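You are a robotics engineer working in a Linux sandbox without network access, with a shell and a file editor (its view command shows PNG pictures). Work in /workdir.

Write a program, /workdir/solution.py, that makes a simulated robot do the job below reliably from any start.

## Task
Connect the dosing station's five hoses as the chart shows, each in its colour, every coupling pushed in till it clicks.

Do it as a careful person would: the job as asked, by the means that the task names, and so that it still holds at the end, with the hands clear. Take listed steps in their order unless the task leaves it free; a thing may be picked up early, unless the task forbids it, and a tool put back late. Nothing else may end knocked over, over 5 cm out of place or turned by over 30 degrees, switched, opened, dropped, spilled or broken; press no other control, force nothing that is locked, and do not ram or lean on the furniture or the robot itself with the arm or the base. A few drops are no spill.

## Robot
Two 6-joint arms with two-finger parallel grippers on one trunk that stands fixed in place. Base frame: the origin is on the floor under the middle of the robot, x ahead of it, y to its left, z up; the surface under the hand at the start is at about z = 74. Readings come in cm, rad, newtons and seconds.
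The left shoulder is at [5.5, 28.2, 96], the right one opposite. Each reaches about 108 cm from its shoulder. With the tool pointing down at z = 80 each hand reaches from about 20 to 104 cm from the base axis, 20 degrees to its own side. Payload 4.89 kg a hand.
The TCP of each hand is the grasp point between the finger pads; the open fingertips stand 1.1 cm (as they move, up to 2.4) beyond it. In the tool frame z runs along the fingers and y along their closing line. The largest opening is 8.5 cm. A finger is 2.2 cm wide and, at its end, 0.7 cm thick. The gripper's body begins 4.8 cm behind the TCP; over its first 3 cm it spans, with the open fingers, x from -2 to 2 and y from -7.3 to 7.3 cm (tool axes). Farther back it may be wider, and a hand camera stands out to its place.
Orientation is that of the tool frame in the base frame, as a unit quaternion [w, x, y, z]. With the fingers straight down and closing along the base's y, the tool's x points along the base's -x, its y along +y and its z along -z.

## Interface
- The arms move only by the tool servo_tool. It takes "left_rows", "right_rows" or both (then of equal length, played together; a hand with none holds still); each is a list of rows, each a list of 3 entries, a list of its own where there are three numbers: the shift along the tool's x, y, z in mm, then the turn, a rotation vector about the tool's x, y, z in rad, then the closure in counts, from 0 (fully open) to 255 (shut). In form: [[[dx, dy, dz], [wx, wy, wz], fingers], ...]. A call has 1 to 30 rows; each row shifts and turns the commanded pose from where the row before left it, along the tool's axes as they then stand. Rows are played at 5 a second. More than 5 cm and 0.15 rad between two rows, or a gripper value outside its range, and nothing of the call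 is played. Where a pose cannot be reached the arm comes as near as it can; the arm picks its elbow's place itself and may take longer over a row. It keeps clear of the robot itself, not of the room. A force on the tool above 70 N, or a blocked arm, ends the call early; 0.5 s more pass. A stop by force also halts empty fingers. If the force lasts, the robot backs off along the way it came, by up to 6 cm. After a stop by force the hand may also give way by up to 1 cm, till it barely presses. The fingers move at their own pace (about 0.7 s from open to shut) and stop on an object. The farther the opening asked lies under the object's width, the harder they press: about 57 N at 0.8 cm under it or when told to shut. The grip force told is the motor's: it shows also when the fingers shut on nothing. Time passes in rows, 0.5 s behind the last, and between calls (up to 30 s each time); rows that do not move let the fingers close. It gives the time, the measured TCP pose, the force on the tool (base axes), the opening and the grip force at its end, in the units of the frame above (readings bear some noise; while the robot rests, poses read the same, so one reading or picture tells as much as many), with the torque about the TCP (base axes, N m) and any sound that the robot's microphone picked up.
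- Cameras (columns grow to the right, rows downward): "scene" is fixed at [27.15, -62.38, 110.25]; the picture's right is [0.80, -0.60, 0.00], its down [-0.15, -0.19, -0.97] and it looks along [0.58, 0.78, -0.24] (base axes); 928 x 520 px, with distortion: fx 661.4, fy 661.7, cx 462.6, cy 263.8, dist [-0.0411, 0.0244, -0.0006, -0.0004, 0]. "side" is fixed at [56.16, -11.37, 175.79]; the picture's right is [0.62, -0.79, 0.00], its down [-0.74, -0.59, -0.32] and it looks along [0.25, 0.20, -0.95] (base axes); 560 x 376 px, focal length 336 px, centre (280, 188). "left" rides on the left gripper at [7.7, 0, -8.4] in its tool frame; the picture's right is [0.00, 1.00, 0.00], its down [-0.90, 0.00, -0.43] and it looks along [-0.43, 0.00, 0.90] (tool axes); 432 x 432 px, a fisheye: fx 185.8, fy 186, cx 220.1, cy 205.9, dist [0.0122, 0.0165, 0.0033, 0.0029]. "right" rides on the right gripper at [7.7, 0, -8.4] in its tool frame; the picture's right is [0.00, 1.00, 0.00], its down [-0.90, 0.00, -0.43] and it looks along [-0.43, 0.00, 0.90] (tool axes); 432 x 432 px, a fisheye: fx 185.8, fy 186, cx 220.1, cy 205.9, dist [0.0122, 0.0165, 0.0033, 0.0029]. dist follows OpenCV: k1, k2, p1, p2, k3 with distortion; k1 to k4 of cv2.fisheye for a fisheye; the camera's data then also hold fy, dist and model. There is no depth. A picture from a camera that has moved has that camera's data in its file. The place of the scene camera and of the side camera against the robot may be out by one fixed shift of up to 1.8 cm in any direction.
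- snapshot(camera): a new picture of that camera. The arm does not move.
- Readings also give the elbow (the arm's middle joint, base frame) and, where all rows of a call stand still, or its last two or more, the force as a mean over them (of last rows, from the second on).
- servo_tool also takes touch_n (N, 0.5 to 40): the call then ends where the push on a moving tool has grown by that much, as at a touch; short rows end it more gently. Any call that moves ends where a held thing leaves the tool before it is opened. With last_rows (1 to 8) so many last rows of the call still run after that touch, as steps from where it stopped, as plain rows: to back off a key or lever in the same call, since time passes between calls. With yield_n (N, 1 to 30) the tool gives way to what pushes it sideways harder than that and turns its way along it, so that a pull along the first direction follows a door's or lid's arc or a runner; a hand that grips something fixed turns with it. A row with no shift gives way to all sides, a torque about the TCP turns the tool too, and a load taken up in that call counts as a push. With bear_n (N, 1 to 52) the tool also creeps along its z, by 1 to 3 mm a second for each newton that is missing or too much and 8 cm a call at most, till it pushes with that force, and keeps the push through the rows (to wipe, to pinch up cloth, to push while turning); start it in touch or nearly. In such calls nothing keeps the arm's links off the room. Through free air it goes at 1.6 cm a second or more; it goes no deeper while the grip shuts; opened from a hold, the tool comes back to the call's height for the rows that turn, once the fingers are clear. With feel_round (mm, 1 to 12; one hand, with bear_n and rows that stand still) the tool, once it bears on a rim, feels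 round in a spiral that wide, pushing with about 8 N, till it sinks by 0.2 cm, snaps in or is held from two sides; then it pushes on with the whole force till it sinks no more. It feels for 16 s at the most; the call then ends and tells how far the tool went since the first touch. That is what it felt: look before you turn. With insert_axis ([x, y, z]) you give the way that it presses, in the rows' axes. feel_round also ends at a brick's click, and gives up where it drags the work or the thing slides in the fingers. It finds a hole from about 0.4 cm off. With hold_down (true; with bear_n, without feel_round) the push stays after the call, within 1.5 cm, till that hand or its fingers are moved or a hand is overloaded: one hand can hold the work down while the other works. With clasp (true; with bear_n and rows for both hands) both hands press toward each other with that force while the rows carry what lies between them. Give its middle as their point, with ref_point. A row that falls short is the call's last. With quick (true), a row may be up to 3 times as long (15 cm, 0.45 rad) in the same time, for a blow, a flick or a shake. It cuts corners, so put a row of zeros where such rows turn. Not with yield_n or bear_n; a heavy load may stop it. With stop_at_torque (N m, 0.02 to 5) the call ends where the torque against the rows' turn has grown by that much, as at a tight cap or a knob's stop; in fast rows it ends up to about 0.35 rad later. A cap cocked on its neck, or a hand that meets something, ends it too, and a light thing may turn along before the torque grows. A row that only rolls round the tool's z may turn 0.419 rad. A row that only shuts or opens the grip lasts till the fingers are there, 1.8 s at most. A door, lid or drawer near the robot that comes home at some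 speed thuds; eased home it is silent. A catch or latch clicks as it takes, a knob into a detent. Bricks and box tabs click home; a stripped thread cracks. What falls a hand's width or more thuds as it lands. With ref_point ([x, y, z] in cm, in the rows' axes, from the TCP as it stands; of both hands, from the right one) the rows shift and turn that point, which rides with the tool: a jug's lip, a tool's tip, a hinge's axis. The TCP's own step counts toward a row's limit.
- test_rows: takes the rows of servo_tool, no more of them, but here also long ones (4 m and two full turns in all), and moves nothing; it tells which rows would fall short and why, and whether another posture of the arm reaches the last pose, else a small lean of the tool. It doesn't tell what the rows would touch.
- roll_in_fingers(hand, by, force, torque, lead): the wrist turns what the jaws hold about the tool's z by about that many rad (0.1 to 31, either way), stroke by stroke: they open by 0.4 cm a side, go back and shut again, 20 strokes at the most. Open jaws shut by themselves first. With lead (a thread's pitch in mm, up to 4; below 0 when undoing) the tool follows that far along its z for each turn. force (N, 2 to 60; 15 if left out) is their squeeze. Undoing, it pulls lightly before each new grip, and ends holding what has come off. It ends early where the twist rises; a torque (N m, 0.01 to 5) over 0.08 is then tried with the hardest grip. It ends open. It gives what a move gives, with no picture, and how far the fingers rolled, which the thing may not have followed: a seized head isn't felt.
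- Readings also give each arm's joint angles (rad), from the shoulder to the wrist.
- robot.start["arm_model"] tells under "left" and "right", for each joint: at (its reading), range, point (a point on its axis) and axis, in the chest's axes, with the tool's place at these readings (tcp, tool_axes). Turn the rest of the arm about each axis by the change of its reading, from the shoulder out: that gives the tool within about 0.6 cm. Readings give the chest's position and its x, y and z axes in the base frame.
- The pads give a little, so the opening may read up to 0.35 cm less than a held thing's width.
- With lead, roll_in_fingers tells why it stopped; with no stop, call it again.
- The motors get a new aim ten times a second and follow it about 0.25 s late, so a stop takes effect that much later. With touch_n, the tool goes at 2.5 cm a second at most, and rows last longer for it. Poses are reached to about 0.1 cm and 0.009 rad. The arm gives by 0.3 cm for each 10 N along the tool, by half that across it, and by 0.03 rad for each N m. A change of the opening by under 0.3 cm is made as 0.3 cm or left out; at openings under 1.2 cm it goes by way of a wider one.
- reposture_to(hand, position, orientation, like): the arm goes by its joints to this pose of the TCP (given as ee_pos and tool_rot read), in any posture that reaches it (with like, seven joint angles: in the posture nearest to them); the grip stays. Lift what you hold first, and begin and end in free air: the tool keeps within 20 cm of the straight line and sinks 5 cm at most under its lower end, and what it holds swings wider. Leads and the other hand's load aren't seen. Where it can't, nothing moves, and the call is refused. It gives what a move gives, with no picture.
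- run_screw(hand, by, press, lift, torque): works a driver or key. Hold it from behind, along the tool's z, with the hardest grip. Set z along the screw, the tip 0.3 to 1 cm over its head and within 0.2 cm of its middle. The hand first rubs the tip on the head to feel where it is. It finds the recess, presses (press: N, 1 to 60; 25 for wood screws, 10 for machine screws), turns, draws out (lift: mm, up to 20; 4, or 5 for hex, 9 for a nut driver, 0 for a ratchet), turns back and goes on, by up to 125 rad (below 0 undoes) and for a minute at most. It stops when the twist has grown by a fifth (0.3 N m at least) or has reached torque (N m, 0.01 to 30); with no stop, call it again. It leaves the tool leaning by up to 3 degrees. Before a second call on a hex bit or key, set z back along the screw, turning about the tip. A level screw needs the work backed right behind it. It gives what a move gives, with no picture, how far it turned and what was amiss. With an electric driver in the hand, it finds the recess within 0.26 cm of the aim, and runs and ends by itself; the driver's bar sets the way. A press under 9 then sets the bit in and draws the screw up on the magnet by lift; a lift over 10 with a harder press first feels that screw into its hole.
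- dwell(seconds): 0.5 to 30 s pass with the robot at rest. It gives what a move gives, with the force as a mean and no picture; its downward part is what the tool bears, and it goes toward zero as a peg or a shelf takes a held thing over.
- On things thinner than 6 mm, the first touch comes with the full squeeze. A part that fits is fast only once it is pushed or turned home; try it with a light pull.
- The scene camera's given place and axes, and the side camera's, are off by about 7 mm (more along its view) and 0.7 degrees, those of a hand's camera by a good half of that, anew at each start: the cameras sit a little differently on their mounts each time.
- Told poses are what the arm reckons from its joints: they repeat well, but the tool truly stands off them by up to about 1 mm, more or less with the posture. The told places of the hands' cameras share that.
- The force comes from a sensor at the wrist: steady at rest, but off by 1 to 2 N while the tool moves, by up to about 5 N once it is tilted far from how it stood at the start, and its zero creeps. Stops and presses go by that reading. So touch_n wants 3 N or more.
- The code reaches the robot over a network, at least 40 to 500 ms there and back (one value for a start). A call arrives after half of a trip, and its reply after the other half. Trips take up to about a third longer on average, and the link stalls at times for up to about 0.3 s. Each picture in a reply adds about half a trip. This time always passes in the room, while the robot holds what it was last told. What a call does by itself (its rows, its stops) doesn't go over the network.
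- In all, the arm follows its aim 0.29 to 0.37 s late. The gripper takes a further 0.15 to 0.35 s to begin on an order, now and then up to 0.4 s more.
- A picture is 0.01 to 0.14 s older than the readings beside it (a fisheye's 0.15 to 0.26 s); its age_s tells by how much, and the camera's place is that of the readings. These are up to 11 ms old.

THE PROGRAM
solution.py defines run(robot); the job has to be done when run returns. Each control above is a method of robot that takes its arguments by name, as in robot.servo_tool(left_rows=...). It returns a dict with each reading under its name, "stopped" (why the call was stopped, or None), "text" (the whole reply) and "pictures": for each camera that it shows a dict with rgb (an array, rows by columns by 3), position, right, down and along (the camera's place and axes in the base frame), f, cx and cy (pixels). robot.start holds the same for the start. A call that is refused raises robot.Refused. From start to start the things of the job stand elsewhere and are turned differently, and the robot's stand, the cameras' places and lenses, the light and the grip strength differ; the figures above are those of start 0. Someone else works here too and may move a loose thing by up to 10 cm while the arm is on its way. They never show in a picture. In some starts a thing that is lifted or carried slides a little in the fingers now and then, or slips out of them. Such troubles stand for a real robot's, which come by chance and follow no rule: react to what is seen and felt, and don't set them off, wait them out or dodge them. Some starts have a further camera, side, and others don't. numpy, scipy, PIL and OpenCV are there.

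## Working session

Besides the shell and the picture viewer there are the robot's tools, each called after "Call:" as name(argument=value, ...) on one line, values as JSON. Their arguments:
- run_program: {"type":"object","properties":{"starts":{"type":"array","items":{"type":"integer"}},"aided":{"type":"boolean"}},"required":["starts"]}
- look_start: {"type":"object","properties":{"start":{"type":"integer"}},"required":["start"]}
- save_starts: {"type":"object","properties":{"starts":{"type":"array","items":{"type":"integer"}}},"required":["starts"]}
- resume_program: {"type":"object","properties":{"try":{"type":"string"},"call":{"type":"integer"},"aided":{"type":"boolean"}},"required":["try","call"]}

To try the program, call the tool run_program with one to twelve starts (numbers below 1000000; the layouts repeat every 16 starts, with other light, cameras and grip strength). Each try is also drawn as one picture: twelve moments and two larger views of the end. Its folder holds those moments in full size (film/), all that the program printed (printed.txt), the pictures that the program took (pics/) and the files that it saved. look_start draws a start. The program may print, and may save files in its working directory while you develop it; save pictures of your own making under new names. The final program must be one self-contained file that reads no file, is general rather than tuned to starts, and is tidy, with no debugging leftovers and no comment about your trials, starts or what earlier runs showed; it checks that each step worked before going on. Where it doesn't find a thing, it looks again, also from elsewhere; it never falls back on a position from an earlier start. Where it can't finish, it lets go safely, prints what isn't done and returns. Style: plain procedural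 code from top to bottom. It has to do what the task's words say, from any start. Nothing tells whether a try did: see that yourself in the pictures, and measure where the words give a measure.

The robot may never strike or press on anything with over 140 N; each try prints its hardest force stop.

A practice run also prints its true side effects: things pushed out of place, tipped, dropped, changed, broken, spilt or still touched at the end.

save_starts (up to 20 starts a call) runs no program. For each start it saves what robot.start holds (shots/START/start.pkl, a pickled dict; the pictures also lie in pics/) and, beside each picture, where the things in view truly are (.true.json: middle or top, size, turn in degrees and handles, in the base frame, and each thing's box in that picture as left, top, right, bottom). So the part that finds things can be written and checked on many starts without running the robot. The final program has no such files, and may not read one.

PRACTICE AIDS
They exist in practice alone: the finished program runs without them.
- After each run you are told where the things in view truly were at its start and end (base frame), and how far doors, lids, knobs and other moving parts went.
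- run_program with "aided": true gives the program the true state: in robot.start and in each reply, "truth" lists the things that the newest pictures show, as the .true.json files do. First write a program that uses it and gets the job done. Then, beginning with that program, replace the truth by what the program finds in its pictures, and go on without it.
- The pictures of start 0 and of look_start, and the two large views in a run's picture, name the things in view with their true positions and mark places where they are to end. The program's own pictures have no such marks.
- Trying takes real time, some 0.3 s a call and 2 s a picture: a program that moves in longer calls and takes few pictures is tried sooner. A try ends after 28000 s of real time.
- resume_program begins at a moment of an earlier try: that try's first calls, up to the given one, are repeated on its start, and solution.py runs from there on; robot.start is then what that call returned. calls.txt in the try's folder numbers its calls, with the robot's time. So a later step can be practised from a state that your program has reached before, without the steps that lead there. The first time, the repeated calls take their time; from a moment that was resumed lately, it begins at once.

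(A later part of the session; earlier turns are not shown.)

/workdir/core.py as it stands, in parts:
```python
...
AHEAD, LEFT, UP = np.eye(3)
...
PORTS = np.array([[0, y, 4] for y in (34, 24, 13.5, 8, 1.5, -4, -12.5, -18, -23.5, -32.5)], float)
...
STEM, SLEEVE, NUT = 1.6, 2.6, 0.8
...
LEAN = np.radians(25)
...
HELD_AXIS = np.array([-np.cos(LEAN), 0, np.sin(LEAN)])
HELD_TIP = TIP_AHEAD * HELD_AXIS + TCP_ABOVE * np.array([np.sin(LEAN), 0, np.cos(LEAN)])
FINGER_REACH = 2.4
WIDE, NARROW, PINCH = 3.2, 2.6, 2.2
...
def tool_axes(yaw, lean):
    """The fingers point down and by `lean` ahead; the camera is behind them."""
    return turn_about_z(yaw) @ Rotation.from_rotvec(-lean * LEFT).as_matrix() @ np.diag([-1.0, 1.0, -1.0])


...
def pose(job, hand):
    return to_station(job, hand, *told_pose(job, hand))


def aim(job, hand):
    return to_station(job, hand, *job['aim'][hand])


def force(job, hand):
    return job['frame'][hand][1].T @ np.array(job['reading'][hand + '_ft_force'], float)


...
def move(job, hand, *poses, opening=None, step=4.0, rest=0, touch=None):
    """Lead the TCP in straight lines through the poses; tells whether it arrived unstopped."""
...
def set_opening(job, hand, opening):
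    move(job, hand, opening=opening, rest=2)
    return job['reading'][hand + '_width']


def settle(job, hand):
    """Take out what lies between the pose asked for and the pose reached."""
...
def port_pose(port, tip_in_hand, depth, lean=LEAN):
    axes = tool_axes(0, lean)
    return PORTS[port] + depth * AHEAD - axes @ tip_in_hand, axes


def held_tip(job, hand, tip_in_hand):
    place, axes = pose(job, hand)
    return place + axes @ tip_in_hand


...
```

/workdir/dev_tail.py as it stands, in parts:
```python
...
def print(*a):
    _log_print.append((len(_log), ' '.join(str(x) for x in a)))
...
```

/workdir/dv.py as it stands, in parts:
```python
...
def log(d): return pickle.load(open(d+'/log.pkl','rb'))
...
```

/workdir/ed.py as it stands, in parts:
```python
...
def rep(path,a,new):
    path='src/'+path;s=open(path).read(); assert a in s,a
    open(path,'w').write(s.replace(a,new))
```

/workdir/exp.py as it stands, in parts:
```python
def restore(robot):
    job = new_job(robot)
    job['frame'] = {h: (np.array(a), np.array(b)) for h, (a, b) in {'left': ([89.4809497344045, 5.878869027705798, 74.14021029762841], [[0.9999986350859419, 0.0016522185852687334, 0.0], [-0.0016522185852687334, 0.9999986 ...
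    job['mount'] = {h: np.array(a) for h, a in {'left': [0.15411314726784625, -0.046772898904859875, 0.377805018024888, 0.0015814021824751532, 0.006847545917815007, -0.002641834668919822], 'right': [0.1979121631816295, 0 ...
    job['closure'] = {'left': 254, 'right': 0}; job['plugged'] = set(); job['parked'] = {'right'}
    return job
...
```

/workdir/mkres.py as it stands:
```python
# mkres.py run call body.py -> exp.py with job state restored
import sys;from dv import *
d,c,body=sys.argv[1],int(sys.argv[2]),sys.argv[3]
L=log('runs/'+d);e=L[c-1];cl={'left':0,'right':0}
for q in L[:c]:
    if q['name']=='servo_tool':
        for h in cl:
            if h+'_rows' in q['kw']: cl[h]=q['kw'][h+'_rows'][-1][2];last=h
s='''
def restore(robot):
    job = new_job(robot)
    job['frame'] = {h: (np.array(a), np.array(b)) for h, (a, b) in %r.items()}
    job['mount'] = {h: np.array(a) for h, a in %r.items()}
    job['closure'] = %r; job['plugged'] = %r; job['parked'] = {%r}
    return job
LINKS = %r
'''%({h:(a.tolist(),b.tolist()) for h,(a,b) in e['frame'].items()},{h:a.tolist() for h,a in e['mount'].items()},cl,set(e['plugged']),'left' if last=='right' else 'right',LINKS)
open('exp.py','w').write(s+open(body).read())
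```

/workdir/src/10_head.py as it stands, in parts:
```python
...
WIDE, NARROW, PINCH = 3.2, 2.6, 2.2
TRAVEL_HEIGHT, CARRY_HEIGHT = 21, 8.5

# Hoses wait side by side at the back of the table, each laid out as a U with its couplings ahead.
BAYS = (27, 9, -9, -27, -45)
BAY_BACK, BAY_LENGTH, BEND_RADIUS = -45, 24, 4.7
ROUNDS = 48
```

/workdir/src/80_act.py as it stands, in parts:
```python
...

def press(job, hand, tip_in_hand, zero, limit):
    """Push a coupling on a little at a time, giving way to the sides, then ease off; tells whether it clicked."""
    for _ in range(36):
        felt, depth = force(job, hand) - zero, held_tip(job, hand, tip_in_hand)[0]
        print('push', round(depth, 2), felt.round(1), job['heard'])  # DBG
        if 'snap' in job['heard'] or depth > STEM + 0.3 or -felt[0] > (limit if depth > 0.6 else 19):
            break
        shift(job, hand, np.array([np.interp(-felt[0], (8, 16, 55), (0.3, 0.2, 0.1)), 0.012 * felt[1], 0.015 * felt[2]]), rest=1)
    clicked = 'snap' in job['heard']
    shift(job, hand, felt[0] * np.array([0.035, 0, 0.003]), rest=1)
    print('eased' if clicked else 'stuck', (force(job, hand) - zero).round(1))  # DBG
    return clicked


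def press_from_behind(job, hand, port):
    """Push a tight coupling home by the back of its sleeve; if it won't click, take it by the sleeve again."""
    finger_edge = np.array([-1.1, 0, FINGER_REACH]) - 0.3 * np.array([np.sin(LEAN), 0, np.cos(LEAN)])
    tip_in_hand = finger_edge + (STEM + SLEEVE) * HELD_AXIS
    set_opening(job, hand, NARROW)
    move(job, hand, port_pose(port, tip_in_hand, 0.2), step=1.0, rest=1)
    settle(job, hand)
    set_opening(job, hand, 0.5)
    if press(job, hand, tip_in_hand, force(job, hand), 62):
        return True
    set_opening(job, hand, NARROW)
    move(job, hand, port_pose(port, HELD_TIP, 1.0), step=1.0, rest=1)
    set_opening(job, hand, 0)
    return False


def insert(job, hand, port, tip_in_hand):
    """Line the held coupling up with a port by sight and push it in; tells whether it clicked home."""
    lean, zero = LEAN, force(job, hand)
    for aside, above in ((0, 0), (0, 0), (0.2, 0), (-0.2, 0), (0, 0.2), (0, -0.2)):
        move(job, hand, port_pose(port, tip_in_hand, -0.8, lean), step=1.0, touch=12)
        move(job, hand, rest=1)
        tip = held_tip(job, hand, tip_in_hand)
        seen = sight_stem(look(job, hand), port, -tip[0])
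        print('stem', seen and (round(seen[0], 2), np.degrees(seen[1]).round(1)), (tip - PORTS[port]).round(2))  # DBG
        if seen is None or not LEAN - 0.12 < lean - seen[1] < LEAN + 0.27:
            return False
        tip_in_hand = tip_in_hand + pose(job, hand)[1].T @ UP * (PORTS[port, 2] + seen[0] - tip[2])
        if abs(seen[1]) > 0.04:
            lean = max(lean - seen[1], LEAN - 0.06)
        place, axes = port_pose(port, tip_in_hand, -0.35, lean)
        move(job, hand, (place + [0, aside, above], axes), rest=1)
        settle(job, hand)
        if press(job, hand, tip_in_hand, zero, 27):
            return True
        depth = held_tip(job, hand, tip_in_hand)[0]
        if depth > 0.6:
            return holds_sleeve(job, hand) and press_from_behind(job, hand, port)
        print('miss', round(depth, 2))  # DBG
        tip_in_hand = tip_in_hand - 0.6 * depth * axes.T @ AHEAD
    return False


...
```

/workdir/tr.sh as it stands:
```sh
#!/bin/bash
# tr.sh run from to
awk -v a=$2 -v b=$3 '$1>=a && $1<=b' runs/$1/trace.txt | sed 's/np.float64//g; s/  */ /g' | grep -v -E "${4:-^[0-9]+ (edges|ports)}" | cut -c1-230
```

```bash
cd /workdir && cat pushes2.py dv.py dev_tail.py build.py; ls runs/013_start41 | head; nproc
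```

```text
from dv import *
import sys,re
out=[]
for d in sorted(sum([glob.glob(a) for a in sys.argv[1:]],[])):
    L=log(d);T=[l.split(None,2) for l in open(d+'/trace.txt') if len(l.split())>2]
    seq=[]
    for c,k,r in T:
        c=int(c)
        if k=='next': port=int(r.split()[-1]);n=0
        if k=='stem': stem=[float(q) for q in re.findall(r'64\((-?[\d.]+)\)',r)[:2]];cs=c
        if k=='push': seq.append(c)
        if k in('stuck','eased'):
            n+=1
            if n==1:
                h=[q for q in L[c-1]['kw'] if q.endswith('rows')][0][:-5]
                g=lambda i,q:np.array(L[i-1]['reply'][h+'_'+q])
                Z=[cs-3,cs-2,cs-1]
                F0=np.mean([g(i,'ft_force') for i in Z],0);M0=np.mean([g(i,'moment') for i in Z],0)
                P=L[c-1]['frame'][h][0]+core.PORTS[port]+[.5,0,0]
                rows=[]
                for i in seq:
                    F=g(i,'ft_force')-F0;M=g(i,'moment')-M0+np.cross((g(i,'ee_pos')-P)/100,F)
                    rows.append(np.r_[F,M])
                rows=np.array(rows);pre=rows[:-1] if k=='eased' else rows
                out.append((k,-pre[:,0].min(),pre[-3:].mean(0),stem,d[9:],port,h[0]))
            seq=[]
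for o in sorted(out,key=lambda o:(o[0],o[1])): print(o[0][0],'%.0f'%o[1],o[2][1:3].round(1),o[2][4:].round(2),o[3],*o[4:])
import pickle,glob,numpy as np,cv2
from PIL import Image
import core
def log(d): return pickle.load(open(d+'/log.pkl','rb'))
def truth(e):
    t=e['reply'].get('truth',[]); return t['things'] if isinstance(t,dict) else t
def views(d,L=None):
    out=[]
    for i,e in enumerate(L or log(d)):
        if e['name']=='snapshot' and e['kw']['camera'] in e['mount']:
            h=e['kw']['camera']
            v=core.mounted(e['reply']['pictures'][h],e['mount'][h],e['frame'][h]);o,R=e['frame'][h]
            v.update(hand=h,call=i+1,stack=e['stack'],plugged=e.get('plugged'),truth=[dict(t,c=R.T@(np.array(t['centre'])-o),yaw_=np.radians(t.get('yaw',0)+90)) for t in truth(e) if 'coupling' in t['name']],hoses=[t for t in truth(e) if 'hose' in t['name']])
            out.append(v)
    return out
def tile(ims,cols,out='v/a.png'):
    h=max(i.shape[0] for i in ims);w=max(i.shape[1] for i in ims)
    M=np.zeros((h*((len(ims)+cols-1)//cols),w*cols,3),np.uint8)
    for k,i in enumerate(ims):
        if i.ndim==2:i=np.dstack([i]*3)
        M[k//cols*h:k//cols*h+i.shape[0],k%cols*w:k%cols*w+i.shape[1]]=i
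    Image.fromarray(M).save(out)
LINKS={0:(0,2),2:(0,0),1:(1,4),4:(1,1),3:(0,7),7:(0,3),5:(1,8),8:(1,5),6:(2,9),9:(2,6)}
def draw_table(table,cs,s=1):
    c=table['colours'];im=(np.clip(c@np.array([[.1,.4,1],[1,.35,.7],[.1,.9,.2]]),0,1)*255).astype(np.uint8)
    im=cv2.resize(im,None,fx=s,fy=s,interpolation=cv2.INTER_LINEAR)
    P=lambda p:tuple(int(round(q)) for q in (core.cells_of(np.asarray(p))+.5)*s-.5)
    for k in cs:
        if 'way' in k:
            for q in k['way'][:len(k['way'])//2:2]: cv2.circle(im,P(q),0,(255,255,255),-1)
        cv2.line(im,P(k['tip']),P(core.nut_end(k)),(255,255,0),1)
    return im


import pickle as _pickle, sys as _sys, traceback as _tb, time as _time
_run = run
_log = []
_jobs = []
_new_job = new_job
def new_job(robot):
    _jobs.append(_new_job(robot)); return _jobs[-1]
class _Rec:
    def __init__(self, robot):
        self._r = robot; self.start = robot.start; self.Refused = robot.Refused
    def __getattr__(self, name):
        def call(**kw):
            f = _sys._getframe(1); stack = []
            while f and len(stack) < 7:
                stack.append(f.f_code.co_name); f = f.f_back
            r = getattr(self._r, name)(**kw)
            j = _jobs[-1] if _jobs else {}
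            _log.append({'name': name, 'kw': kw, 'reply': r, 'stack': stack, 'frame': dict(j.get('frame', {})), 'mount': dict(j.get('mount', {})),
                         'plugged': _pickle.loads(_pickle.dumps(j.get('plugged')))})
            return r
        return call
_print = print
def print(*a):
    _log_print.append((len(_log), ' '.join(str(x) for x in a)))
_log_print = []
def run(robot):
    t = _time.time()
    try:
        _run(_Rec(robot))
    except Exception:
        _log_print.append((len(_log), 'CRASH ' + _tb.format_exc()[-900:]))
    _pickle.dump(_log, open('log.pkl', 'wb'))
    open('trace.txt', 'w').write('\n'.join('%d %s' % p for p in _log_print) + '\n')
    _print(_log_print[-1][1][-600:] if _log_print else '', '| real s', int(_time.time() - t))
import glob,sys,re
s=''.join(open(f).read() for f in sorted(glob.glob('src/*.py')))
open('core.py','w').write(s)
if len(sys.argv)>2: s+=open(sys.argv[2]).read()
if len(sys.argv)>1: s+=open('dev_tail.py').read()
else: s=re.sub(r'(?m)^.*# DBG\n','',s)
open('solution.py','w').write(s)
compile(s,'solution.py','exec')
calls.txt
film
film.png
log.pkl
pics
printed.txt
solution.py
trace.txt
2
```

```bash
cd /workdir
python3 - <<'E'
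from dv import *
L=log('runs/013_start41')
for i in range(184,192): print(i+1,L[i]['name'],list(L[i]['kw'].keys()),L[i]['stack'][:3])
print(L[190]['reply']['text'])
E
cat > b2.py <<'E'
def state(job, hand):
    r = job['robot'].snapshot(camera=hand); t = r.get('truth', []); t = t['things'] if isinstance(t, dict) else t
    o, R = job['frame'][hand]; p = pose(job, hand)[0]
    c = min((c for c in t if 'coupling' in c['name']), key=lambda c: np.linalg.norm(np.array(c['centre']) - o - p))
    return (np.array(c['centre']) - o).round(1), c['yaw'], c['tilt']
def at(port, tih, depth, dy=0, dz=0, roll=0, pitch=0, yaw=0):
    axes = Rotation.from_rotvec(np.radians([roll, -pitch, yaw])).as_matrix() @ tool_axes(0, LEAN)
    return PORTS[port] + [depth, dy, dz] - axes @ tih, axes
def trial(job, hand, port, tih, zero, label, wig=None, limit=32, **kw):
    out = []
    move(job, hand, at(port, tih, 0.4), step=0.5, rest=1); settle(job, hand)
    move(job, hand, at(port, tih, 1.25, **kw), step=0.3, rest=1)
    d = 1.25; sign = 1
    for k in range(14):
        f = force(job, hand) - zero
        out.append('%.2f:%.0f,%.0f,%.0f' % (held_tip(job, hand, tih)[0], *f))
        if 'snap' in job['heard'] or f[0] < -limit or held_tip(job, hand, tih)[0] > 1.9: break
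        d += 0.15; sign = -sign
        move(job, hand, at(port, tih, d, **dict(kw, **({wig[0]: sign * wig[1]} if wig else {}))), rest=1)
    snap = 'snap' in job['heard']
    m = np.array(job['reading'][hand + '_moment'])
    print(label, kw, wig, 'SNAP' if snap else '', ' '.join(out), m.round(2))
    if snap:
        move(job, hand, at(port, tih, 1.6), rest=1)
    move(job, hand, at(port, tih, 0.0), step=0.3, rest=1)
    if snap: print('  pulled', held_tip(job, hand, tih)[0].round(2), (force(job, hand) - zero).round(0), state(job, hand))
def run(robot):
    job = restore(robot); hand = HAND; port = PORT; tih = HELD_TIP.copy()
    move(job, hand, port_pose(port, tih, -0.8), step=1.0, rest=3)
    zero = force(job, hand)
    print(state(job, hand), held_tip(job, hand, tih))
    T = lambda *a, **k: trial(job, hand, port, tih, zero, *a, **k)
    T('base')
    for dz in (0.15, -0.15, 0.3, -0.3): T('z', dz=dz)
    for dy in (0.2, -0.2): T('y', dy=dy)
    for p in (4, -4): T('p', pitch=p)
    for p in (4, -4): T('w', yaw=p)
    T('twist', wig=('roll', 7))
    T('nod', wig=('pitch', 3))
    T('wag', wig=('yaw', 3))
    T('base')
    print(state(job, hand), held_tip(job, hand, tih))
HAND, PORT = 'left', 2
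E
python3 mkres.py 013_start41 189 b2.py && python3 build.py dev exp.py
```

```text
185 servo_tool ['left_rows'] ['move', 'carry', 'plug']
186 servo_tool ['left_rows'] ['move', 'plug', 'connect']
187 servo_tool ['left_rows', 'touch_n'] ['move', 'insert', 'plug']
188 servo_tool ['left_rows'] ['move', 'insert', 'plug']
189 snapshot ['camera'] ['look', 'insert', 'plug']
190 servo_tool ['left_rows'] ['move', 'insert', 'plug']
191 servo_tool ['left_rows'] ['move', 'settle', 'insert']
192 servo_tool ['left_rows'] ['move', 'shift', 'press']
t: 466.2
left_ee_pos: [75.13, 19.62, 80.08]
left_tool_rot: [0.213, 0.001, 0.977, -0.001]
left_ft_force: [0.9, 1.2, -0.9]
left_moment: [-0.12, 0.08, -0.06]
left_width: 1.78
left_grasp_force: 59.9
left_joint angles: [0.148, 0.71, 0.0, 1.744, 2.88, 1.63, 0.134]
left_elbow: [33.29, 37.2, 128.19]
right_ee_pos: [52.13, -43.75, 99.95]
right_tool_rot: [0.002, 0.0, 1.0, 0.001]
right_ft_force: [-0.1, -0.1, 0.5]
right_moment: [0.0, -0.01, 0.0]
right_width: 8.51
right_grasp_force: 0.0
right_joint angles: [-0.335, -0.058, 0.0, 2.002, 1.948, 1.567, -0.333]
right_elbow: [3.9, -40.49, 138.39]
left joints allow a turn about the tool's z of: [3.142, -2.793]
chest position: [-0.0, 0.02, 96.0]
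chest axes: [[1.0, 0.0, 0.0], [0.0, 1.0, 0.0], [0.0, 0.0, 1.0]]
```

Call:
resume_program(try="013_start41", call=189, aided=true)

```text
start 41: the program ran to its end; ended at 705 s after 138 calls; force stops 0; side effects: ds blue hose0 b is still touched; picture: runs/014_start41/film.png
truly, at the start (base frame, cm): blue hose middle [56.3, 33.2, 74.6]; blue coupling middle [66.6, 41.4, 74.9], turned -71.0 degrees; blue coupling middle [69.4, 32.3, 74.9], turned -73.0 degrees; pink hose middle [62.9, 27.7, 74.4]; pink coupling middle [75.7, 25.0, 74.9], turned -123.0 degrees; pink coupling middle [71.0, 17.2, 74.9], turned -121.0 degrees; blue hose middle [61.8, 9.9, 74.4]; blue coupling middle [74.9, 10.4, 74.9], turned -108.0 degrees; blue coupling middle [72.1, 1.8, 74.9], turned -108.0 degrees; pink hose middle [57.8, -11.7, 74.4]; pink coupling middle [67.6, -2.9, 74.9], turned -68.0 degrees; pink coupling middle [70.9, -11.3, 74.9], turned -68.0 degrees; green hose middle [61.0, -25.7, 74.4]; green coupling middle [72.6, -19.5, 74.9], turned -82.0 degrees; green coupling middle [73.8, -28.4, 74.9], turned -82.0 degrees
truly, at the end (base frame, cm): blue hose middle [66.8, 30.1, 76.1]; blue coupling middle [78.9, 40.0, 78.0], turned -89.0 degrees; blue coupling middle [77.3, 19.5, 78.1], turned -90.0 degrees; pink hose middle [42.2, 15.4, 74.4]; pink coupling middle [54.4, 19.7, 74.9], turned -92.0 degrees; pink coupling middle [54.6, 11.2, 74.9], turned -88.0 degrees; blue hose middle [42.1, -2.4, 74.4]; blue coupling middle [54.2, 2.4, 74.9], turned -90.0 degrees; blue coupling middle [54.6, -6.5, 74.9], turned -87.0 degrees; pink hose middle [42.1, -21.3, 74.4]; pink coupling middle [54.5, -19.1, 74.9], turned -102.0 degrees; pink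 coupling middle [54.1, -26.5, 74.9], turned -93.0 degrees; green hose middle [41.8, -39.6, 74.4]; green coupling middle [54.5, -35.4, 74.9], turned -94.0 degrees; green coupling middle [53.5, -46.3, 74.9], turned -98.0 degrees
(array([-2.2, 13.4,  3.9]), -90.0, 89) [ 0.15583399 13.46519198  4.08393989] | real s 412
```

```bash
cd /workdir && cat runs/014_start41/trace.txt
```

```text
2 (array([-2.8, 13.4,  3.7]), -90.0, 89) [-0.80022508 13.50062746  3.94755879]
11 base {} None SNAP 0.93:-15,1,2 0.94:-18,-0,3 1.01:-21,2,3 1.02:-25,2,4 1.02:-28,2,5 1.26:-26,2,3 1.55:-22,2,3 [-0.09  0.37  0.03]
14   pulled 1.19 [29. -2. -4.] (array([-1.5, 13.4,  3.8]), -91.0, 89)
22 z {'dz': 0.15} None  0.93:-15,0,1 0.94:-21,-0,2 0.99:-24,2,4 1.00:-27,2,3 1.15:-28,2,4 1.15:-32,2,3 [-0.07  0.42  0.03]
29 z {'dz': -0.15} None  0.95:-17,0,4 0.96:-22,0,5 0.97:-24,2,5 1.01:-29,2,6 1.03:-32,2,6 [-0.12  0.44  0.  ]
38 z {'dz': 0.3} None  0.95:-14,1,-6 0.96:-18,2,-5 0.97:-21,2,-4 1.07:-24,2,-4 1.07:-31,2,-4 1.08:-34,4,-3 [-0.12  0.74  0.04]
45 z {'dz': -0.3} None  0.97:-18,1,4 0.98:-22,2,5 1.08:-24,2,5 1.09:-30,2,6 1.09:-34,3,7 [-0.09  0.55  0.04]
53 y {'dy': 0.2} None  0.95:-16,-3,-1 0.95:-21,-3,-0 0.98:-24,-3,0 1.13:-26,-1,0 1.14:-31,-1,2 1.14:-36,-1,2 [-0.2   0.65 -0.14]
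60 y {'dy': -0.2} None  0.98:-18,4,-0 0.99:-21,5,0 1.00:-25,5,1 1.14:-27,5,1 1.14:-32,6,2 [0.02 0.6  0.18]
66 p {'pitch': 4} None  0.95:-17,3,-0 0.95:-25,3,2 0.96:-29,3,2 0.98:-33,3,3 [-0.21  0.62 -0.04]
73 p {'pitch': -4} None  0.94:-18,1,-1 0.95:-20,1,-0 0.97:-25,1,1 0.97:-30,1,1 1.00:-34,1,2 [0.04 0.49 0.04]
80 w {'yaw': 4} None  0.98:-15,3,-2 0.98:-19,3,-1 0.99:-24,3,-0 1.00:-29,3,0 1.00:-33,4,1 [-0.11  0.63 -0.01]
87 w {'yaw': -4} None  0.98:-16,2,-1 0.99:-22,1,-0 0.99:-27,2,0 0.99:-30,1,1 1.00:-33,3,3 [-0.16  0.53  0.  ]
94 twist {} ('roll', 7) SNAP 0.99:-16,1,-2 1.04:-17,2,-1 1.12:-21,2,1 1.20:-24,2,0 1.43:-20,2,0 [-0.2   0.34 -0.02]
97   pulled 1.3 [30. -4. -7.] (array([-0.9, 13.4,  3.9]), -91.0, 88)
111 nod {} ('pitch', 3)  0.94:-15,2,6 0.96:-19,2,6 1.00:-21,2,7 1.06:-22,2,4 1.12:-26,3,6 1.17:-29,2,2 1.25:-29,3,6 1.50:-25,1,3 1.69:-25,2,8 1.74:-30,2,2 1.80:-28,2,8 1.87:-34,2,3 [-0.07  0.34  0.01]
124 wag {} ('yaw', 3) SNAP 1.03:-8,1,-4 1.13:-9,1,-3 1.23:-11,3,-3 1.23:-15,2,-2 1.30:-19,4,-1 1.34:-21,2,-0 1.38:-25,4,-1 1.40:-29,3,1 1.47:-31,5,1 1.75:-26,3,-0 [-0.19  0.57  0.17]
127   pulled 0.07 [ 1.  0. -1.] (array([-2.3, 13.4,  3.9]), -90.0, 89)
136 base {} None  1.05:-8,2,1 1.15:-11,2,1 1.21:-14,2,1 1.21:-16,2,2 1.23:-20,2,2 1.31:-24,3,3 1.31:-29,3,3 1.35:-33,3,4 [-0.12  0.53 -0.02]
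138 (array([-2.2, 13.4,  3.9]), -90.0, 89) [ 0.15583399 13.46519198  4.08393989]
```

```bash
cd /workdir && ./tr.sh 013_start44 178 244 | cut -c1-120; python3 - <<'E'
from dv import *
L=log('runs/013_start44')
for i in range(186,196): print(i+1,L[i]['name'],list(L[i]['kw'].keys()),L[i]['stack'][:3], L[i]['reply'].get('left_grasp_force'))
E
```

```text
178 seen b0(2,34,0 d22 s27) b(-14,15,-60 d23 s27) b(-24,-2,7 d29 s26) b(-23,-12,7 d29 s26) p(-23,-32,0 d5 s27) p(-23,-23
178 next blue [-13.6 14.9 0.9] -60.0 2
184 fit [-0.01 0.17 0. ] [-13.66 15.06 0.9 ] [-58.2 1.8] 0.19
187 short 0.07 False
188 width 1.8
189 carried 1.8 [ 2.1 -0.1 -0.5]
193 stem ((0.01), (-0.5)) [-0.76 0.1 -0.03]
195 push -0.38 [-0.5 -0.6 0. ] 
196 push -0.13 [-0.5 -0.4 0.3] 
197 push 0.11 [-3.7 1.4 0.9] 
198 push 0.31 [-7.4 2. 0.6] 
199 push 0.42 [-12.7 1.1 0.9] 
200 push 0.81 [-10.1 1.1 2. ] 
201 push 0.86 [-15. 1.9 1.1] 
202 push 0.87 [-19.1 2. 2.1] 
203 push 0.95 [-26.2 2.6 1.6] 
204 push 0.98 [-28.4 1.9 1.6] 
205 stuck [ 2.1 -2.2 -0.9]
208 push 0.1 [0. 0. 0.] 
209 push 0.25 [-5.5 0.5 0.5] 
210 push 0.39 [-10.3 -0. 0. ] 
211 push 0.66 [-11.1 0.3 -0.3] 
212 push 0.93 [-10.4 -1.5 -0.5] 
213 push 1.08 [-13.6 -0.8 0.3] 
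214 push 1.1 [-19.9 0.7 1. ] 
215 push 1.12 [-24.7 0.8 1.3] 
216 push 1.14 [-29.7 1.6 1.3] 
217 push 1.15 [-35.8 1.4 2. ] 
218 push 1.18 [-40.2 1.6 2.6] 
219 push 1.18 [-43.4 2. 2.1] 
220 push 1.19 [-43.3 1.9 1.9] 
221 push 1.19 [-47.8 2.3 2.5] 
222 push 1.19 [-52. 2.3 1.5] 
223 push 1.2 [-54. 1.3 1.5] 
224 push 1.19 [-58.2 1.8 2.3] 
225 push 1.19 [-62.2 1.9 2.7] 
226 stuck [-2.7 -1.6 -0.6]
244 seen b0(2,34,0 d24 s27) b(-10,11,-53 d24 s27) b(-24,-2,7 d29 s26) b(-23,-12,7 d29 s26) p(-24,9,15 d15 s27) p(-24,-32
244 next blue [-9.9 10.9 0.9] -53.0 2
187 servo_tool ['left_rows', 'touch_n'] ['move', 'lower', 'pick'] 0.1
188 servo_tool ['left_rows'] ['move', 'set_opening', 'pick'] 52.9
189 servo_tool ['left_rows'] ['move', 'carry', 'plug'] 52.4
190 servo_tool ['left_rows'] ['move', 'plug', 'connect'] 52.0
191 servo_tool ['left_rows', 'touch_n'] ['move', 'insert', 'plug'] 52.3
192 servo_tool ['left_rows'] ['move', 'insert', 'plug'] 52.9
193 snapshot ['camera'] ['look', 'insert', 'plug'] None
194 servo_tool ['left_rows'] ['move', 'insert', 'plug'] 52.5
195 servo_tool ['left_rows'] ['move', 'settle', 'insert'] 52.8
196 servo_tool ['left_rows'] ['move', 'shift', 'press'] 52.6
```

```bash
cd /workdir && cat > b3.py <<'E'
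def state(job, hand):
    r = job['robot'].snapshot(camera=hand); t = r.get('truth', []); t = t['things'] if isinstance(t, dict) else t
    o, R = job['frame'][hand]; p = pose(job, hand)[0]
    c = min((c for c in t if 'coupling' in c['name']), key=lambda c: np.linalg.norm(np.array(c['centre']) - o - p))
    return (np.array(c['centre']) - o).round(1), c['yaw'], c['tilt']
def tpress(job, hand, tih, zero, limit, twist, label, up=0.0, strokes=6):
    place, axes = aim(job, hand); tip = place + axes @ tih; out = []
    for step in range(36):
        felt, depth = force(job, hand) - zero, held_tip(job, hand, tih)[0]
        out.append('%.2f:%.0f,%.0f,%.0f' % (depth, *felt))
        strokes -= -felt[0] > limit - 3
        if 'snap' in job['heard'] or depth > STEM + 0.3 or strokes < 0: break
        tip = tip + [np.clip(0.03 * (limit + felt[0]), -0.1, 0.25), 0.012 * felt[1], 0.015 * felt[2] + up]
        tw = Rotation.from_rotvec(np.radians(twist) * (-1) ** step * (depth > 0.6) * AHEAD).as_matrix() @ axes
        move(job, hand, (tip - tw @ tih, tw), rest=1)
    snap = 'snap' in job['heard']
    print(label, limit, twist, 'SNAP' if snap else 'stuck', ' '.join(out), np.array(job['reading'][hand + '_moment']).round(2))
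    move(job, hand, (tip + felt[0] * np.array([0.035, 0, 0.003]) - axes @ tih, axes), rest=1)
    return snap
def reset(job, hand, port):
    for _ in range(3):
        set_opening(job, hand, NARROW)
        s = state(job, hand); d = s[0][0] + 2.1
        move(job, hand, port_pose(port, HELD_TIP, d), step=1.0, rest=1); settle(job, hand)
        set_opening(job, hand, 0)
        if d < 0.85: break
        move(job, hand, port_pose(port, HELD_TIP, 0.3 if d > 1.35 else 0.5), step=0.3, rest=3)
        if d > 1.35 and held_tip(job, hand, HELD_TIP)[0] > 1: move(job, hand, port_pose(port, HELD_TIP, 0.0), step=0.3, rest=3)
        move(job, hand, port_pose(port, HELD_TIP, 0.6), step=0.3, rest=1)
    print('   reset', s)
def behind(job, hand, port, low, opening, twist, up=0.0):
    move(job, hand, port_pose(port, HELD_TIP, 1.2), step=0.3, rest=1); move(job, hand, port_pose(port, HELD_TIP, 0.9), step=0.3, rest=1)
    t = np.array([-1.1, 0, FINGER_REACH]) - low * np.array([np.sin(LEAN), 0, np.cos(LEAN)]) + (STEM + SLEEVE) * HELD_AXIS
    set_opening(job, hand, NARROW)
    move(job, hand, port_pose(port, t, 0.3), step=1.0, rest=1); settle(job, hand)
    set_opening(job, hand, opening)
    tpress(job, hand, t, force(job, hand), 58, twist, 'BEHIND low %.1f open %.2f' % (low, opening), up, 3)
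    print('   ', state(job, hand))
def run(robot):
    job = restore(robot); hand = HAND; port = PORT; tih = HELD_TIP.copy()
    move(job, hand, port_pose(port, tih, -0.8), step=1.0, rest=3)
    zero = force(job, hand)
    move(job, hand, port_pose(port, tih, -0.3), step=1.0, rest=1); settle(job, hand)
    for tw in (7, 13, 0):
        tpress(job, hand, tih, zero, 29, tw, 'GRIP'); reset(job, hand, port)
    for a in ((0.3, 0.5, 7), (0.0, 1.25, 7), (0.0, 1.25, 0), (0.0, 0.5, 7)):
        behind(job, hand, port, *a); reset(job, hand, port)
HAND, PORT = 'left', 2
E
python3 mkres.py 013_start44 193 b3.py && python3 build.py dev exp.py
```

```text
(no output)
```

Call:
resume_program(try="013_start44", call=193, aided=true)

```text
start 44: the program ran to its end; ended at 590 s after 134 calls; force stops 1, the hardest at 70 N; side effects: none; picture: runs/015_start44/film.png
truly, at the start (base frame, cm): blue hose middle [61.4, 21.1, 74.4]; blue coupling middle [74.3, 23.6, 74.9], turned -99.0 degrees; blue coupling middle [72.9, 14.7, 74.9], turned -99.0 degrees; pink hose middle [74.3, 19.2, 75.2]; pink coupling middle [87.4, 17.1, 74.9], turned -123.0 degrees; pink coupling middle [82.4, 9.6, 74.9], turned -123.0 degrees; blue hose middle [68.4, 1.7, 74.4]; blue coupling middle [81.3, 3.5, 74.9], turned -101.0 degrees; blue coupling middle [79.8, -4.2, 74.9], turned -97.0 degrees; pink hose middle [62.0, -14.5, 74.4]; pink coupling middle [71.3, -5.6, 74.9], turned -67.0 degrees; pink coupling middle [75.1, -13.3, 74.9], turned -65.0 degrees; green hose middle [64.4, -29.1, 74.4]; green coupling middle [77.1, -25.8, 74.9], turned -96.0 degrees; green coupling middle [76.2, -34.7, 74.9], turned -96.0 degrees
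truly, at the end (base frame, cm): blue hose middle [76.3, 24.1, 75.3]; blue coupling middle [89.0, 30.0, 78.0], turned -90.0 degrees; blue coupling middle [87.3, 14.5, 74.9], turned -111.0 degrees; pink hose middle [51.3, 6.0, 74.4]; pink coupling middle [62.6, 12.4, 75.0], turned -85.0 degrees; pink coupling middle [63.5, 4.8, 75.0], turned -77.0 degrees; blue hose middle [52.0, -12.3, 74.4]; blue coupling middle [63.9, -6.5, 74.9], turned -86.0 degrees; blue coupling middle [64.6, -16.0, 74.9], turned -84.0 degrees; pink hose middle [51.9, -30.8, 74.4]; pink coupling middle [64.4, -26.5, 74.9], turned -93.0 degrees; pink coupling middle [63.9, -36.3, 74.9], turned -93.0 degrees; green hose middle [51.7, -49.2, 74.4]; green coupling middle [64.4, -44.9, 74.9], turned -94.0 degrees; green coupling middle [63.5, -55.7, 74.9], turned -96.0 degrees
   reset (array([-2.2, 18.5,  0.9]), -111.0, 90) | real s 195
```

```bash
cd /workdir && cat runs/015_start44/trace.txt
```

```text
12 GRIP 29 7 SNAP -0.35:0,-0,-0 -0.06:0,-0,-0 0.14:-1,2,0 0.21:-7,2,0 0.29:-12,3,1 0.66:-6,1,-0 0.80:-12,2,2 0.88:-16,1,1 0.94:-22,1,2 1.01:-26,2,2 1.32:-19,0,0 [0.12 0.61 0.01]
24    reset (array([-1.7, 13.7,  3.8]), -96.0, 96)
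31 GRIP 29 13 stuck 0.36:-0,0,1 0.47:-6,1,1 0.53:-11,2,1 0.60:-16,1,2 1.13:-2,-0,4 1.40:-8,-1,16 1.57:-13,3,14 1.91:-6,-3,9 [-0.06  0.55  0.12]
36    reset (array([-1.6, 13.5,  3.6]), -87.0, 103)
49 GRIP 29 0 stuck 0.48:-1,-0,2 0.48:-8,1,4 0.48:-14,3,4 0.48:-20,2,4 0.49:-29,3,5 0.50:-29,3,4 0.51:-30,1,2 0.51:-30,1,2 0.50:-26,1,1 0.51:-30,1,2 1.38:-0,0,4 1.55:-8,-1,12 1.79:-8,-0,10 1.97:-11,-0,8 [0.02 0.3  0.02]
54    reset (array([-1.6, 13.5,  3.6]), -86.0, 104)
73 BEHIND low 0.3 open 0.50 58 7 stuck 0.24:0,0,0 0.38:-4,0,0 0.40:-11,1,1 0.42:-17,1,2 0.42:-27,2,2 0.44:-32,1,2 0.45:-38,2,3 0.47:-44,1,2 0.46:-54,2,4 0.47:-57,3,3 0.46:-59,2,3 0.46:-60,2,3 0.47:-54,1,1 0.47:-59,1,1 [0.08 1.25 0.26]
75     (array([-1.6, 13.7,  3.6]), -94.0, 102)
79    reset (array([-2.2, 18.5,  0.9]), -111.0, 90)
91 BEHIND low 0.0 open 1.25 58 7 stuck 0.30:0,0,0 0.59:-0,1,0 0.73:-0,1,-0 1.07:0,0,-0 1.30:-0,1,0 1.54:0,1,-0 1.79:-1,1,-0 2.04:-0,0,-0 [0.06 0.25 0.07]
93     (array([-2.2, 18.5,  0.9]), -111.0, 90)
98    reset (array([-2.2, 18.5,  0.9]), -111.0, 90)
110 BEHIND low 0.0 open 1.25 58 0 stuck 0.30:0,0,0 0.53:-1,0,0 0.86:-1,0,0 1.02:-0,0,0 1.33:-1,0,-0 1.55:-0,0,0 1.82:-1,0,-0 2.11:-0,1,0 [-0.01  0.26  0.03]
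112     (array([-2.2, 18.5,  0.9]), -111.0, 90)
116    reset (array([-2.2, 18.5,  0.9]), -111.0, 90)
128 BEHIND low 0.0 open 0.50 58 7 stuck 0.33:0,0,0 0.63:-0,-1,0 0.87:-1,-1,0 1.14:-1,-0,0 1.36:-0,-0,0 1.59:0,-0,0 1.79:-0,-0,0 2.07:0,-0,0 [0.06 0.28 0.07]
130     (array([-2.2, 18.5,  0.9]), -111.0, 90)
134    reset (array([-2.2, 18.5,  0.9]), -111.0, 90)
```

```bash
cd /workdir && python3 - <<'E'
s=open('b3.py').read()
a=s.index('def reset'); b=s.index('def behind')
s=s[:a]+'''def reset(job, hand, port):
    set_opening(job, hand, NARROW)
    s = state(job, hand); d = s[0][0] + 2.1
    move(job, hand, port_pose(port, HELD_TIP, d), step=1.0, rest=1); settle(job, hand)
    set_opening(job, hand, 0)
    if d > 1.1:
        move(job, hand, port_pose(port, HELD_TIP, 0.1), step=0.3, rest=5)
    move(job, hand, port_pose(port, HELD_TIP, 1.4), step=0.3, rest=2)
    move(job, hand, port_pose(port, HELD_TIP, 1.0), step=0.3, rest=1)
    print('   reset', s, state(job, hand))
'''+s[b:]
s=s.replace("    move(job, hand, port_pose(port, HELD_TIP, 1.2), step=0.3, rest=1); move(job, hand, port_pose(port, HELD_TIP, 0.9), step=0.3, rest=1)\n","")
a=s.index('    for tw in (7, 13, 0)'); b=s.index('HAND, PORT')
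s=s[:a]+'''    move(job, hand, port_pose(port, HELD_TIP, 1.4), step=0.2, rest=2)
    move(job, hand, port_pose(port, HELD_TIP, 1.0), step=0.3, rest=1)
    print(state(job, hand))
    for a in ((0.3, 0.5, 7), (0.0, 1.25, 7), (0.0, 0.5, 7), (0.0, 1.25, 0, 0.02), (0.3, 0.2, 10)):
        behind(job, hand, port, *a); reset(job, hand, port)
    for tw in (13, 4):
        tpress(job, hand, tih, zero, 29, tw, 'GRIP'); reset(job, hand, port)
'''+s[b:]
open('b3.py','w').write(s)
E
python3 mkres.py 013_start44 193 b3.py && python3 build.py dev exp.py
```

```text
(no output)
```

Call:
resume_program(try="013_start44", call=193, aided=true)

```text
start 44: the program ran to its end; ended at 663 s after 174 calls; force stops 0; side effects: ds blue hose0 b is still touched; picture: runs/016_start44/film.png
truly, at the start (base frame, cm): blue hose middle [61.4, 21.1, 74.4]; blue coupling middle [74.3, 23.6, 74.9], turned -99.0 degrees; blue coupling middle [72.9, 14.7, 74.9], turned -99.0 degrees; pink hose middle [74.3, 19.2, 75.2]; pink coupling middle [87.4, 17.1, 74.9], turned -123.0 degrees; pink coupling middle [82.4, 9.6, 74.9], turned -123.0 degrees; blue hose middle [68.4, 1.7, 74.4]; blue coupling middle [81.3, 3.5, 74.9], turned -101.0 degrees; blue coupling middle [79.8, -4.2, 74.9], turned -97.0 degrees; pink hose middle [62.0, -14.5, 74.4]; pink coupling middle [71.3, -5.6, 74.9], turned -67.0 degrees; pink coupling middle [75.1, -13.3, 74.9], turned -65.0 degrees; green hose middle [64.4, -29.1, 74.4]; green coupling middle [77.1, -25.8, 74.9], turned -96.0 degrees; green coupling middle [76.2, -34.7, 74.9], turned -96.0 degrees
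truly, at the end (base frame, cm): blue hose middle [77.3, 19.8, 76.0]; blue coupling middle [89.0, 30.0, 78.0], turned -89.0 degrees; blue coupling middle [88.4, 9.5, 78.0], turned -90.0 degrees; pink hose middle [51.3, 6.0, 74.4]; pink coupling middle [62.6, 12.4, 75.0], turned -85.0 degrees; pink coupling middle [63.5, 4.8, 75.0], turned -77.0 degrees; blue hose middle [52.0, -12.3, 74.4]; blue coupling middle [63.9, -6.5, 74.9], turned -86.0 degrees; blue coupling middle [64.6, -16.0, 74.9], turned -84.0 degrees; pink hose middle [51.9, -30.8, 74.4]; pink coupling middle [64.4, -26.5, 74.9], turned -93.0 degrees; pink coupling middle [63.9, -36.3, 74.9], turned -93.0 degrees; green hose middle [51.7, -49.2, 74.4]; green coupling middle [64.4, -44.9, 74.9], turned -94.0 degrees; green coupling middle [63.5, -55.7, 74.9], turned -96.0 degrees
   reset (array([-0.5, 13.5,  4. ]), -91.0, 91) (array([-1.1, 13.5,  4. ]), -90.0, 91) | real s 446
```

```bash
cd /workdir && cat runs/016_start44/trace.txt
```

```text
5 (array([-1.1, 13.5,  4. ]), -90.0, 90)
23 BEHIND low 0.3 open 0.50 58 7 stuck 0.27:0,0,0 0.38:-6,-1,1 0.45:-9,-0,0 0.63:-11,-0,0 0.88:-12,-2,-0 1.02:-14,-0,-1 1.09:-21,1,-0 1.09:-27,1,-2 1.10:-34,2,2 1.13:-43,1,1 1.12:-49,3,3 1.15:-56,1,1 1.17:-57,4,3 1.17:-58,0,1 1.16:-58,1,2 [0.14 1.15 0.04]
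25     (array([-0.9, 13.5,  4. ]), -89.0, 91)
34    reset (array([-0.9, 13.5,  4. ]), -90.0, 91) (array([-1.1, 13.5,  3.9]), -90.0, 92)
51 BEHIND low 0.0 open 1.25 58 7 SNAP 0.26:0,0,0 0.49:0,-0,0 0.79:-1,0,-0 0.96:-2,0,0 1.01:-10,1,3 1.07:-15,2,-1 1.11:-21,3,2 1.13:-28,1,-1 1.18:-33,3,3 1.19:-38,2,-0 1.20:-48,4,5 1.20:-54,2,1 1.24:-56,2,5 1.71:-43,-2,1 [0.09 0.96 0.29]
53     (array([-0.5, 13.5,  4. ]), -90.0, 90)
62    reset (array([-0.5, 13.5,  4. ]), -90.0, 90) (array([-1.1, 13.5,  4. ]), -90.0, 90)
80 BEHIND low 0.0 open 0.50 58 7 SNAP 0.27:0,0,0 0.35:-4,-1,0 0.44:-7,-1,0 0.57:-13,-0,-1 0.66:-16,-1,-0 0.91:-17,-1,-0 1.04:-22,0,-0 1.08:-25,1,-2 1.11:-34,2,1 1.10:-41,3,-0 1.12:-48,2,3 1.12:-55,3,2 1.14:-56,3,2 1.16:-58,1,1 1.61:-46,3,3 [ 0.16  1.   -0.05]
82     (array([-0.5, 13.5,  4. ]), -90.0, 91)
90    reset (array([-0.5, 13.5,  4. ]), -90.0, 91) (array([-1.1, 13.5,  4. ]), -90.0, 90)
104 BEHIND low 0.0 open 1.25 58 0 SNAP 0.29:0,0,0 0.58:-0,-0,0 0.84:-0,0,-0 0.99:-4,1,-0 1.01:-11,2,0 1.06:-17,1,1 1.09:-26,2,2 1.13:-29,3,0 1.13:-37,2,2 1.14:-43,4,3 1.64:-37,3,4 [0.02 0.79 0.1 ]
106     (array([-0.5, 13.5,  4. ]), -90.0, 90)
115    reset (array([-0.5, 13.5,  4. ]), -90.0, 90) (array([-1.1, 13.5,  4. ]), -90.0, 90)
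133 BEHIND low 0.3 open 0.20 58 10 stuck 0.24:0,0,0 0.34:-5,0,-0 0.45:-10,0,-0 0.52:-14,-0,-0 0.65:-18,-1,-1 0.76:-21,0,-1 0.87:-27,-0,-0 0.98:-31,1,1 1.05:-37,-0,0 1.14:-39,1,-1 1.18:-48,1,3 1.18:-52,2,-0 1.22:-60,2,2 1.21:-57,1,-1 1.20:-57,1,2 1.23:-59,1,-0 [-0.04  1.23  0.26]
135     (array([-0.9, 13.5,  3.9]), -89.0, 92)
143    reset (array([-0.9, 13.5,  3.9]), -89.0, 92) (array([-1.2, 13.5,  3.9]), -90.0, 94)
149 GRIP 29 13 SNAP 0.91:-5,-0,1 0.96:-9,1,0 1.06:-13,2,1 1.15:-18,2,1 1.24:-24,2,1 1.45:-22,2,1 1.66:-23,2,2 [ 0.13  0.64 -0.08]
158    reset (array([-0.5, 13.5,  4. ]), -91.0, 92) (array([-1.1, 13.5,  4. ]), -90.0, 91)
164 GRIP 29 4 SNAP 0.99:-4,2,-0 0.97:-9,1,1 1.03:-17,3,3 1.12:-23,1,3 1.12:-24,2,2 1.20:-26,1,2 1.48:-21,1,1 [0.09 0.68 0.04]
174    reset (array([-0.5, 13.5,  4. ]), -91.0, 91) (array([-1.1, 13.5,  4. ]), -90.0, 91)
```

```bash
cd /workdir && cat ed.py && python3 - <<'E'
from ed import *
s=open('src/80_act.py').read()
a=s.index('def press(job'); b=s.index('def insert(job')
s=s[:a]+'''def press(job, hand, tip_in_hand, zero, limit):
    """Push a coupling in a little at a time, then ease off; tells whether it clicked.

    The hand gives way to the sides, and twists to and fro so that the stem doesn't bind at the catch.
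    """
    place, axes = aim(job, hand)
    tip, hard_strokes = place + axes @ tip_in_hand, 0
    for stroke in range(36):
        felt, depth = force(job, hand) - zero, held_tip(job, hand, tip_in_hand)[0]
        print('push', round(depth, 2), felt.round(1), job['heard'])  # DBG
        entered = depth > ENTERED
        hard_strokes += -felt[0] > limit - 4
        if 'snap' in job['heard'] or depth > STEM + 0.3 or hard_strokes > 6 or (not entered and -felt[0] > 19):
            break
        tip += [np.clip(0.03 * (limit + felt[0]), -0.1, 0.22), 0.012 * felt[1], 0.018 * felt[2] + 0.015 * entered]
        twisted = Rotation.from_rotvec(entered * (-1) ** stroke * TWIST * AHEAD).as_matrix() @ axes
        move(job, hand, (tip - twisted @ tip_in_hand, twisted), rest=1)
    clicked = 'snap' in job['heard']
    move(job, hand, (tip + felt[0] * np.array([0.035, 0, 0.003]) - axes @ tip_in_hand, axes), rest=1)
    print('eased' if clicked else 'stuck', (force(job, hand) - zero).round(1))  # DBG
    return clicked


def press_from_behind(job, hand, port):
    """Push a tight coupling home by the back of its sleeve; if it won't click, take it by the sleeve again."""
    tip_in_hand = np.array([-1.1, 0, FINGER_REACH]) + (STEM + SLEEVE) * HELD_AXIS
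    set_opening(job, hand, NARROW)
    move(job, hand, port_pose(port, tip_in_hand, 0.3), step=1.0, rest=1)
    settle(job, hand)
    set_opening(job, hand, 1.25)
    if press(job, hand, tip_in_hand, force(job, hand), 58):
        return True
    set_opening(job, hand, NARROW)
    move(job, hand, port_pose(port, HELD_TIP, 1.0), step=1.0, rest=1)
    set_opening(job, hand, 0)
    return False


'''+s[b:]
s=s.replace("if press(job, hand, tip_in_hand, zero, 27):","if press(job, hand, tip_in_hand, zero, GRIP_FRICTION * job['reading'][hand + '_grasp_force']):")
s=s.replace("        if depth > 0.6:\n            return holds","        if depth > ENTERED:\n            return holds")
open('src/80_act.py','w').write(s)
s=open('src/10_head.py').read()
s=s.replace("TRAVEL_HEIGHT, CARRY_HEIGHT = 21, 8.5\n","TRAVEL_HEIGHT, CARRY_HEIGHT = 21, 8.5\n\n# The push: how deep the stem is once it has found the bore, the twist in rad, and the push per newton of grip.\nENTERED, TWIST, GRIP_FRICTION = 0.6, 0.128, 0.56\n")
open('src/10_head.py','w').write(s)
E
python3 - <<'E'
from dv import *
for d in sorted(glob.glob('/workdir/runs/013*')):
    L=log(d); print(d[-6:], max(e['reply'].get('left_grasp_force',0) for e in L[:400]), max(e['reply'].get('right_grasp_force',0) for e in L))
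E
python3 build.py dev
```

```text
def sub(path,a,b,new):
    path='src/'+path;s=open(path).read(); i=s.index(a); j=s.index(b,i) if b else len(s)
    open(path,'w').write(s[:i]+new+s[j:])
def rep(path,a,new):
    path='src/'+path;s=open(path).read(); assert a in s,a
    open(path,'w').write(s.replace(a,new))
tart32 50.3 50.6
tart36 61.4 61.4
tart39 46.4 46.6
tart40 48.4 48.6
tart41 60.3 60.7
tart42 60.4 60.5
tart44 53.4 53.9
tart46 61.4 61.6
```

```bash
cd /workdir && python3 - <<'E'
from ed import *
rep('80_act.py',"GRIP_FRICTION * job['reading'][hand + '_grasp_force']","34")
rep('10_head.py',"# The push: how deep the stem is once it has found the bore, the twist in rad, and the push per newton of grip.\nENTERED, TWIST, GRIP_FRICTION = 0.6, 0.128, 0.56","# The push: how deep the stem is once it has found the bore, and how far it is twisted each way (rad).\nENTERED, TWIST = 0.6, 0.128")
E
python3 build.py dev
```

```text
(no output)
```

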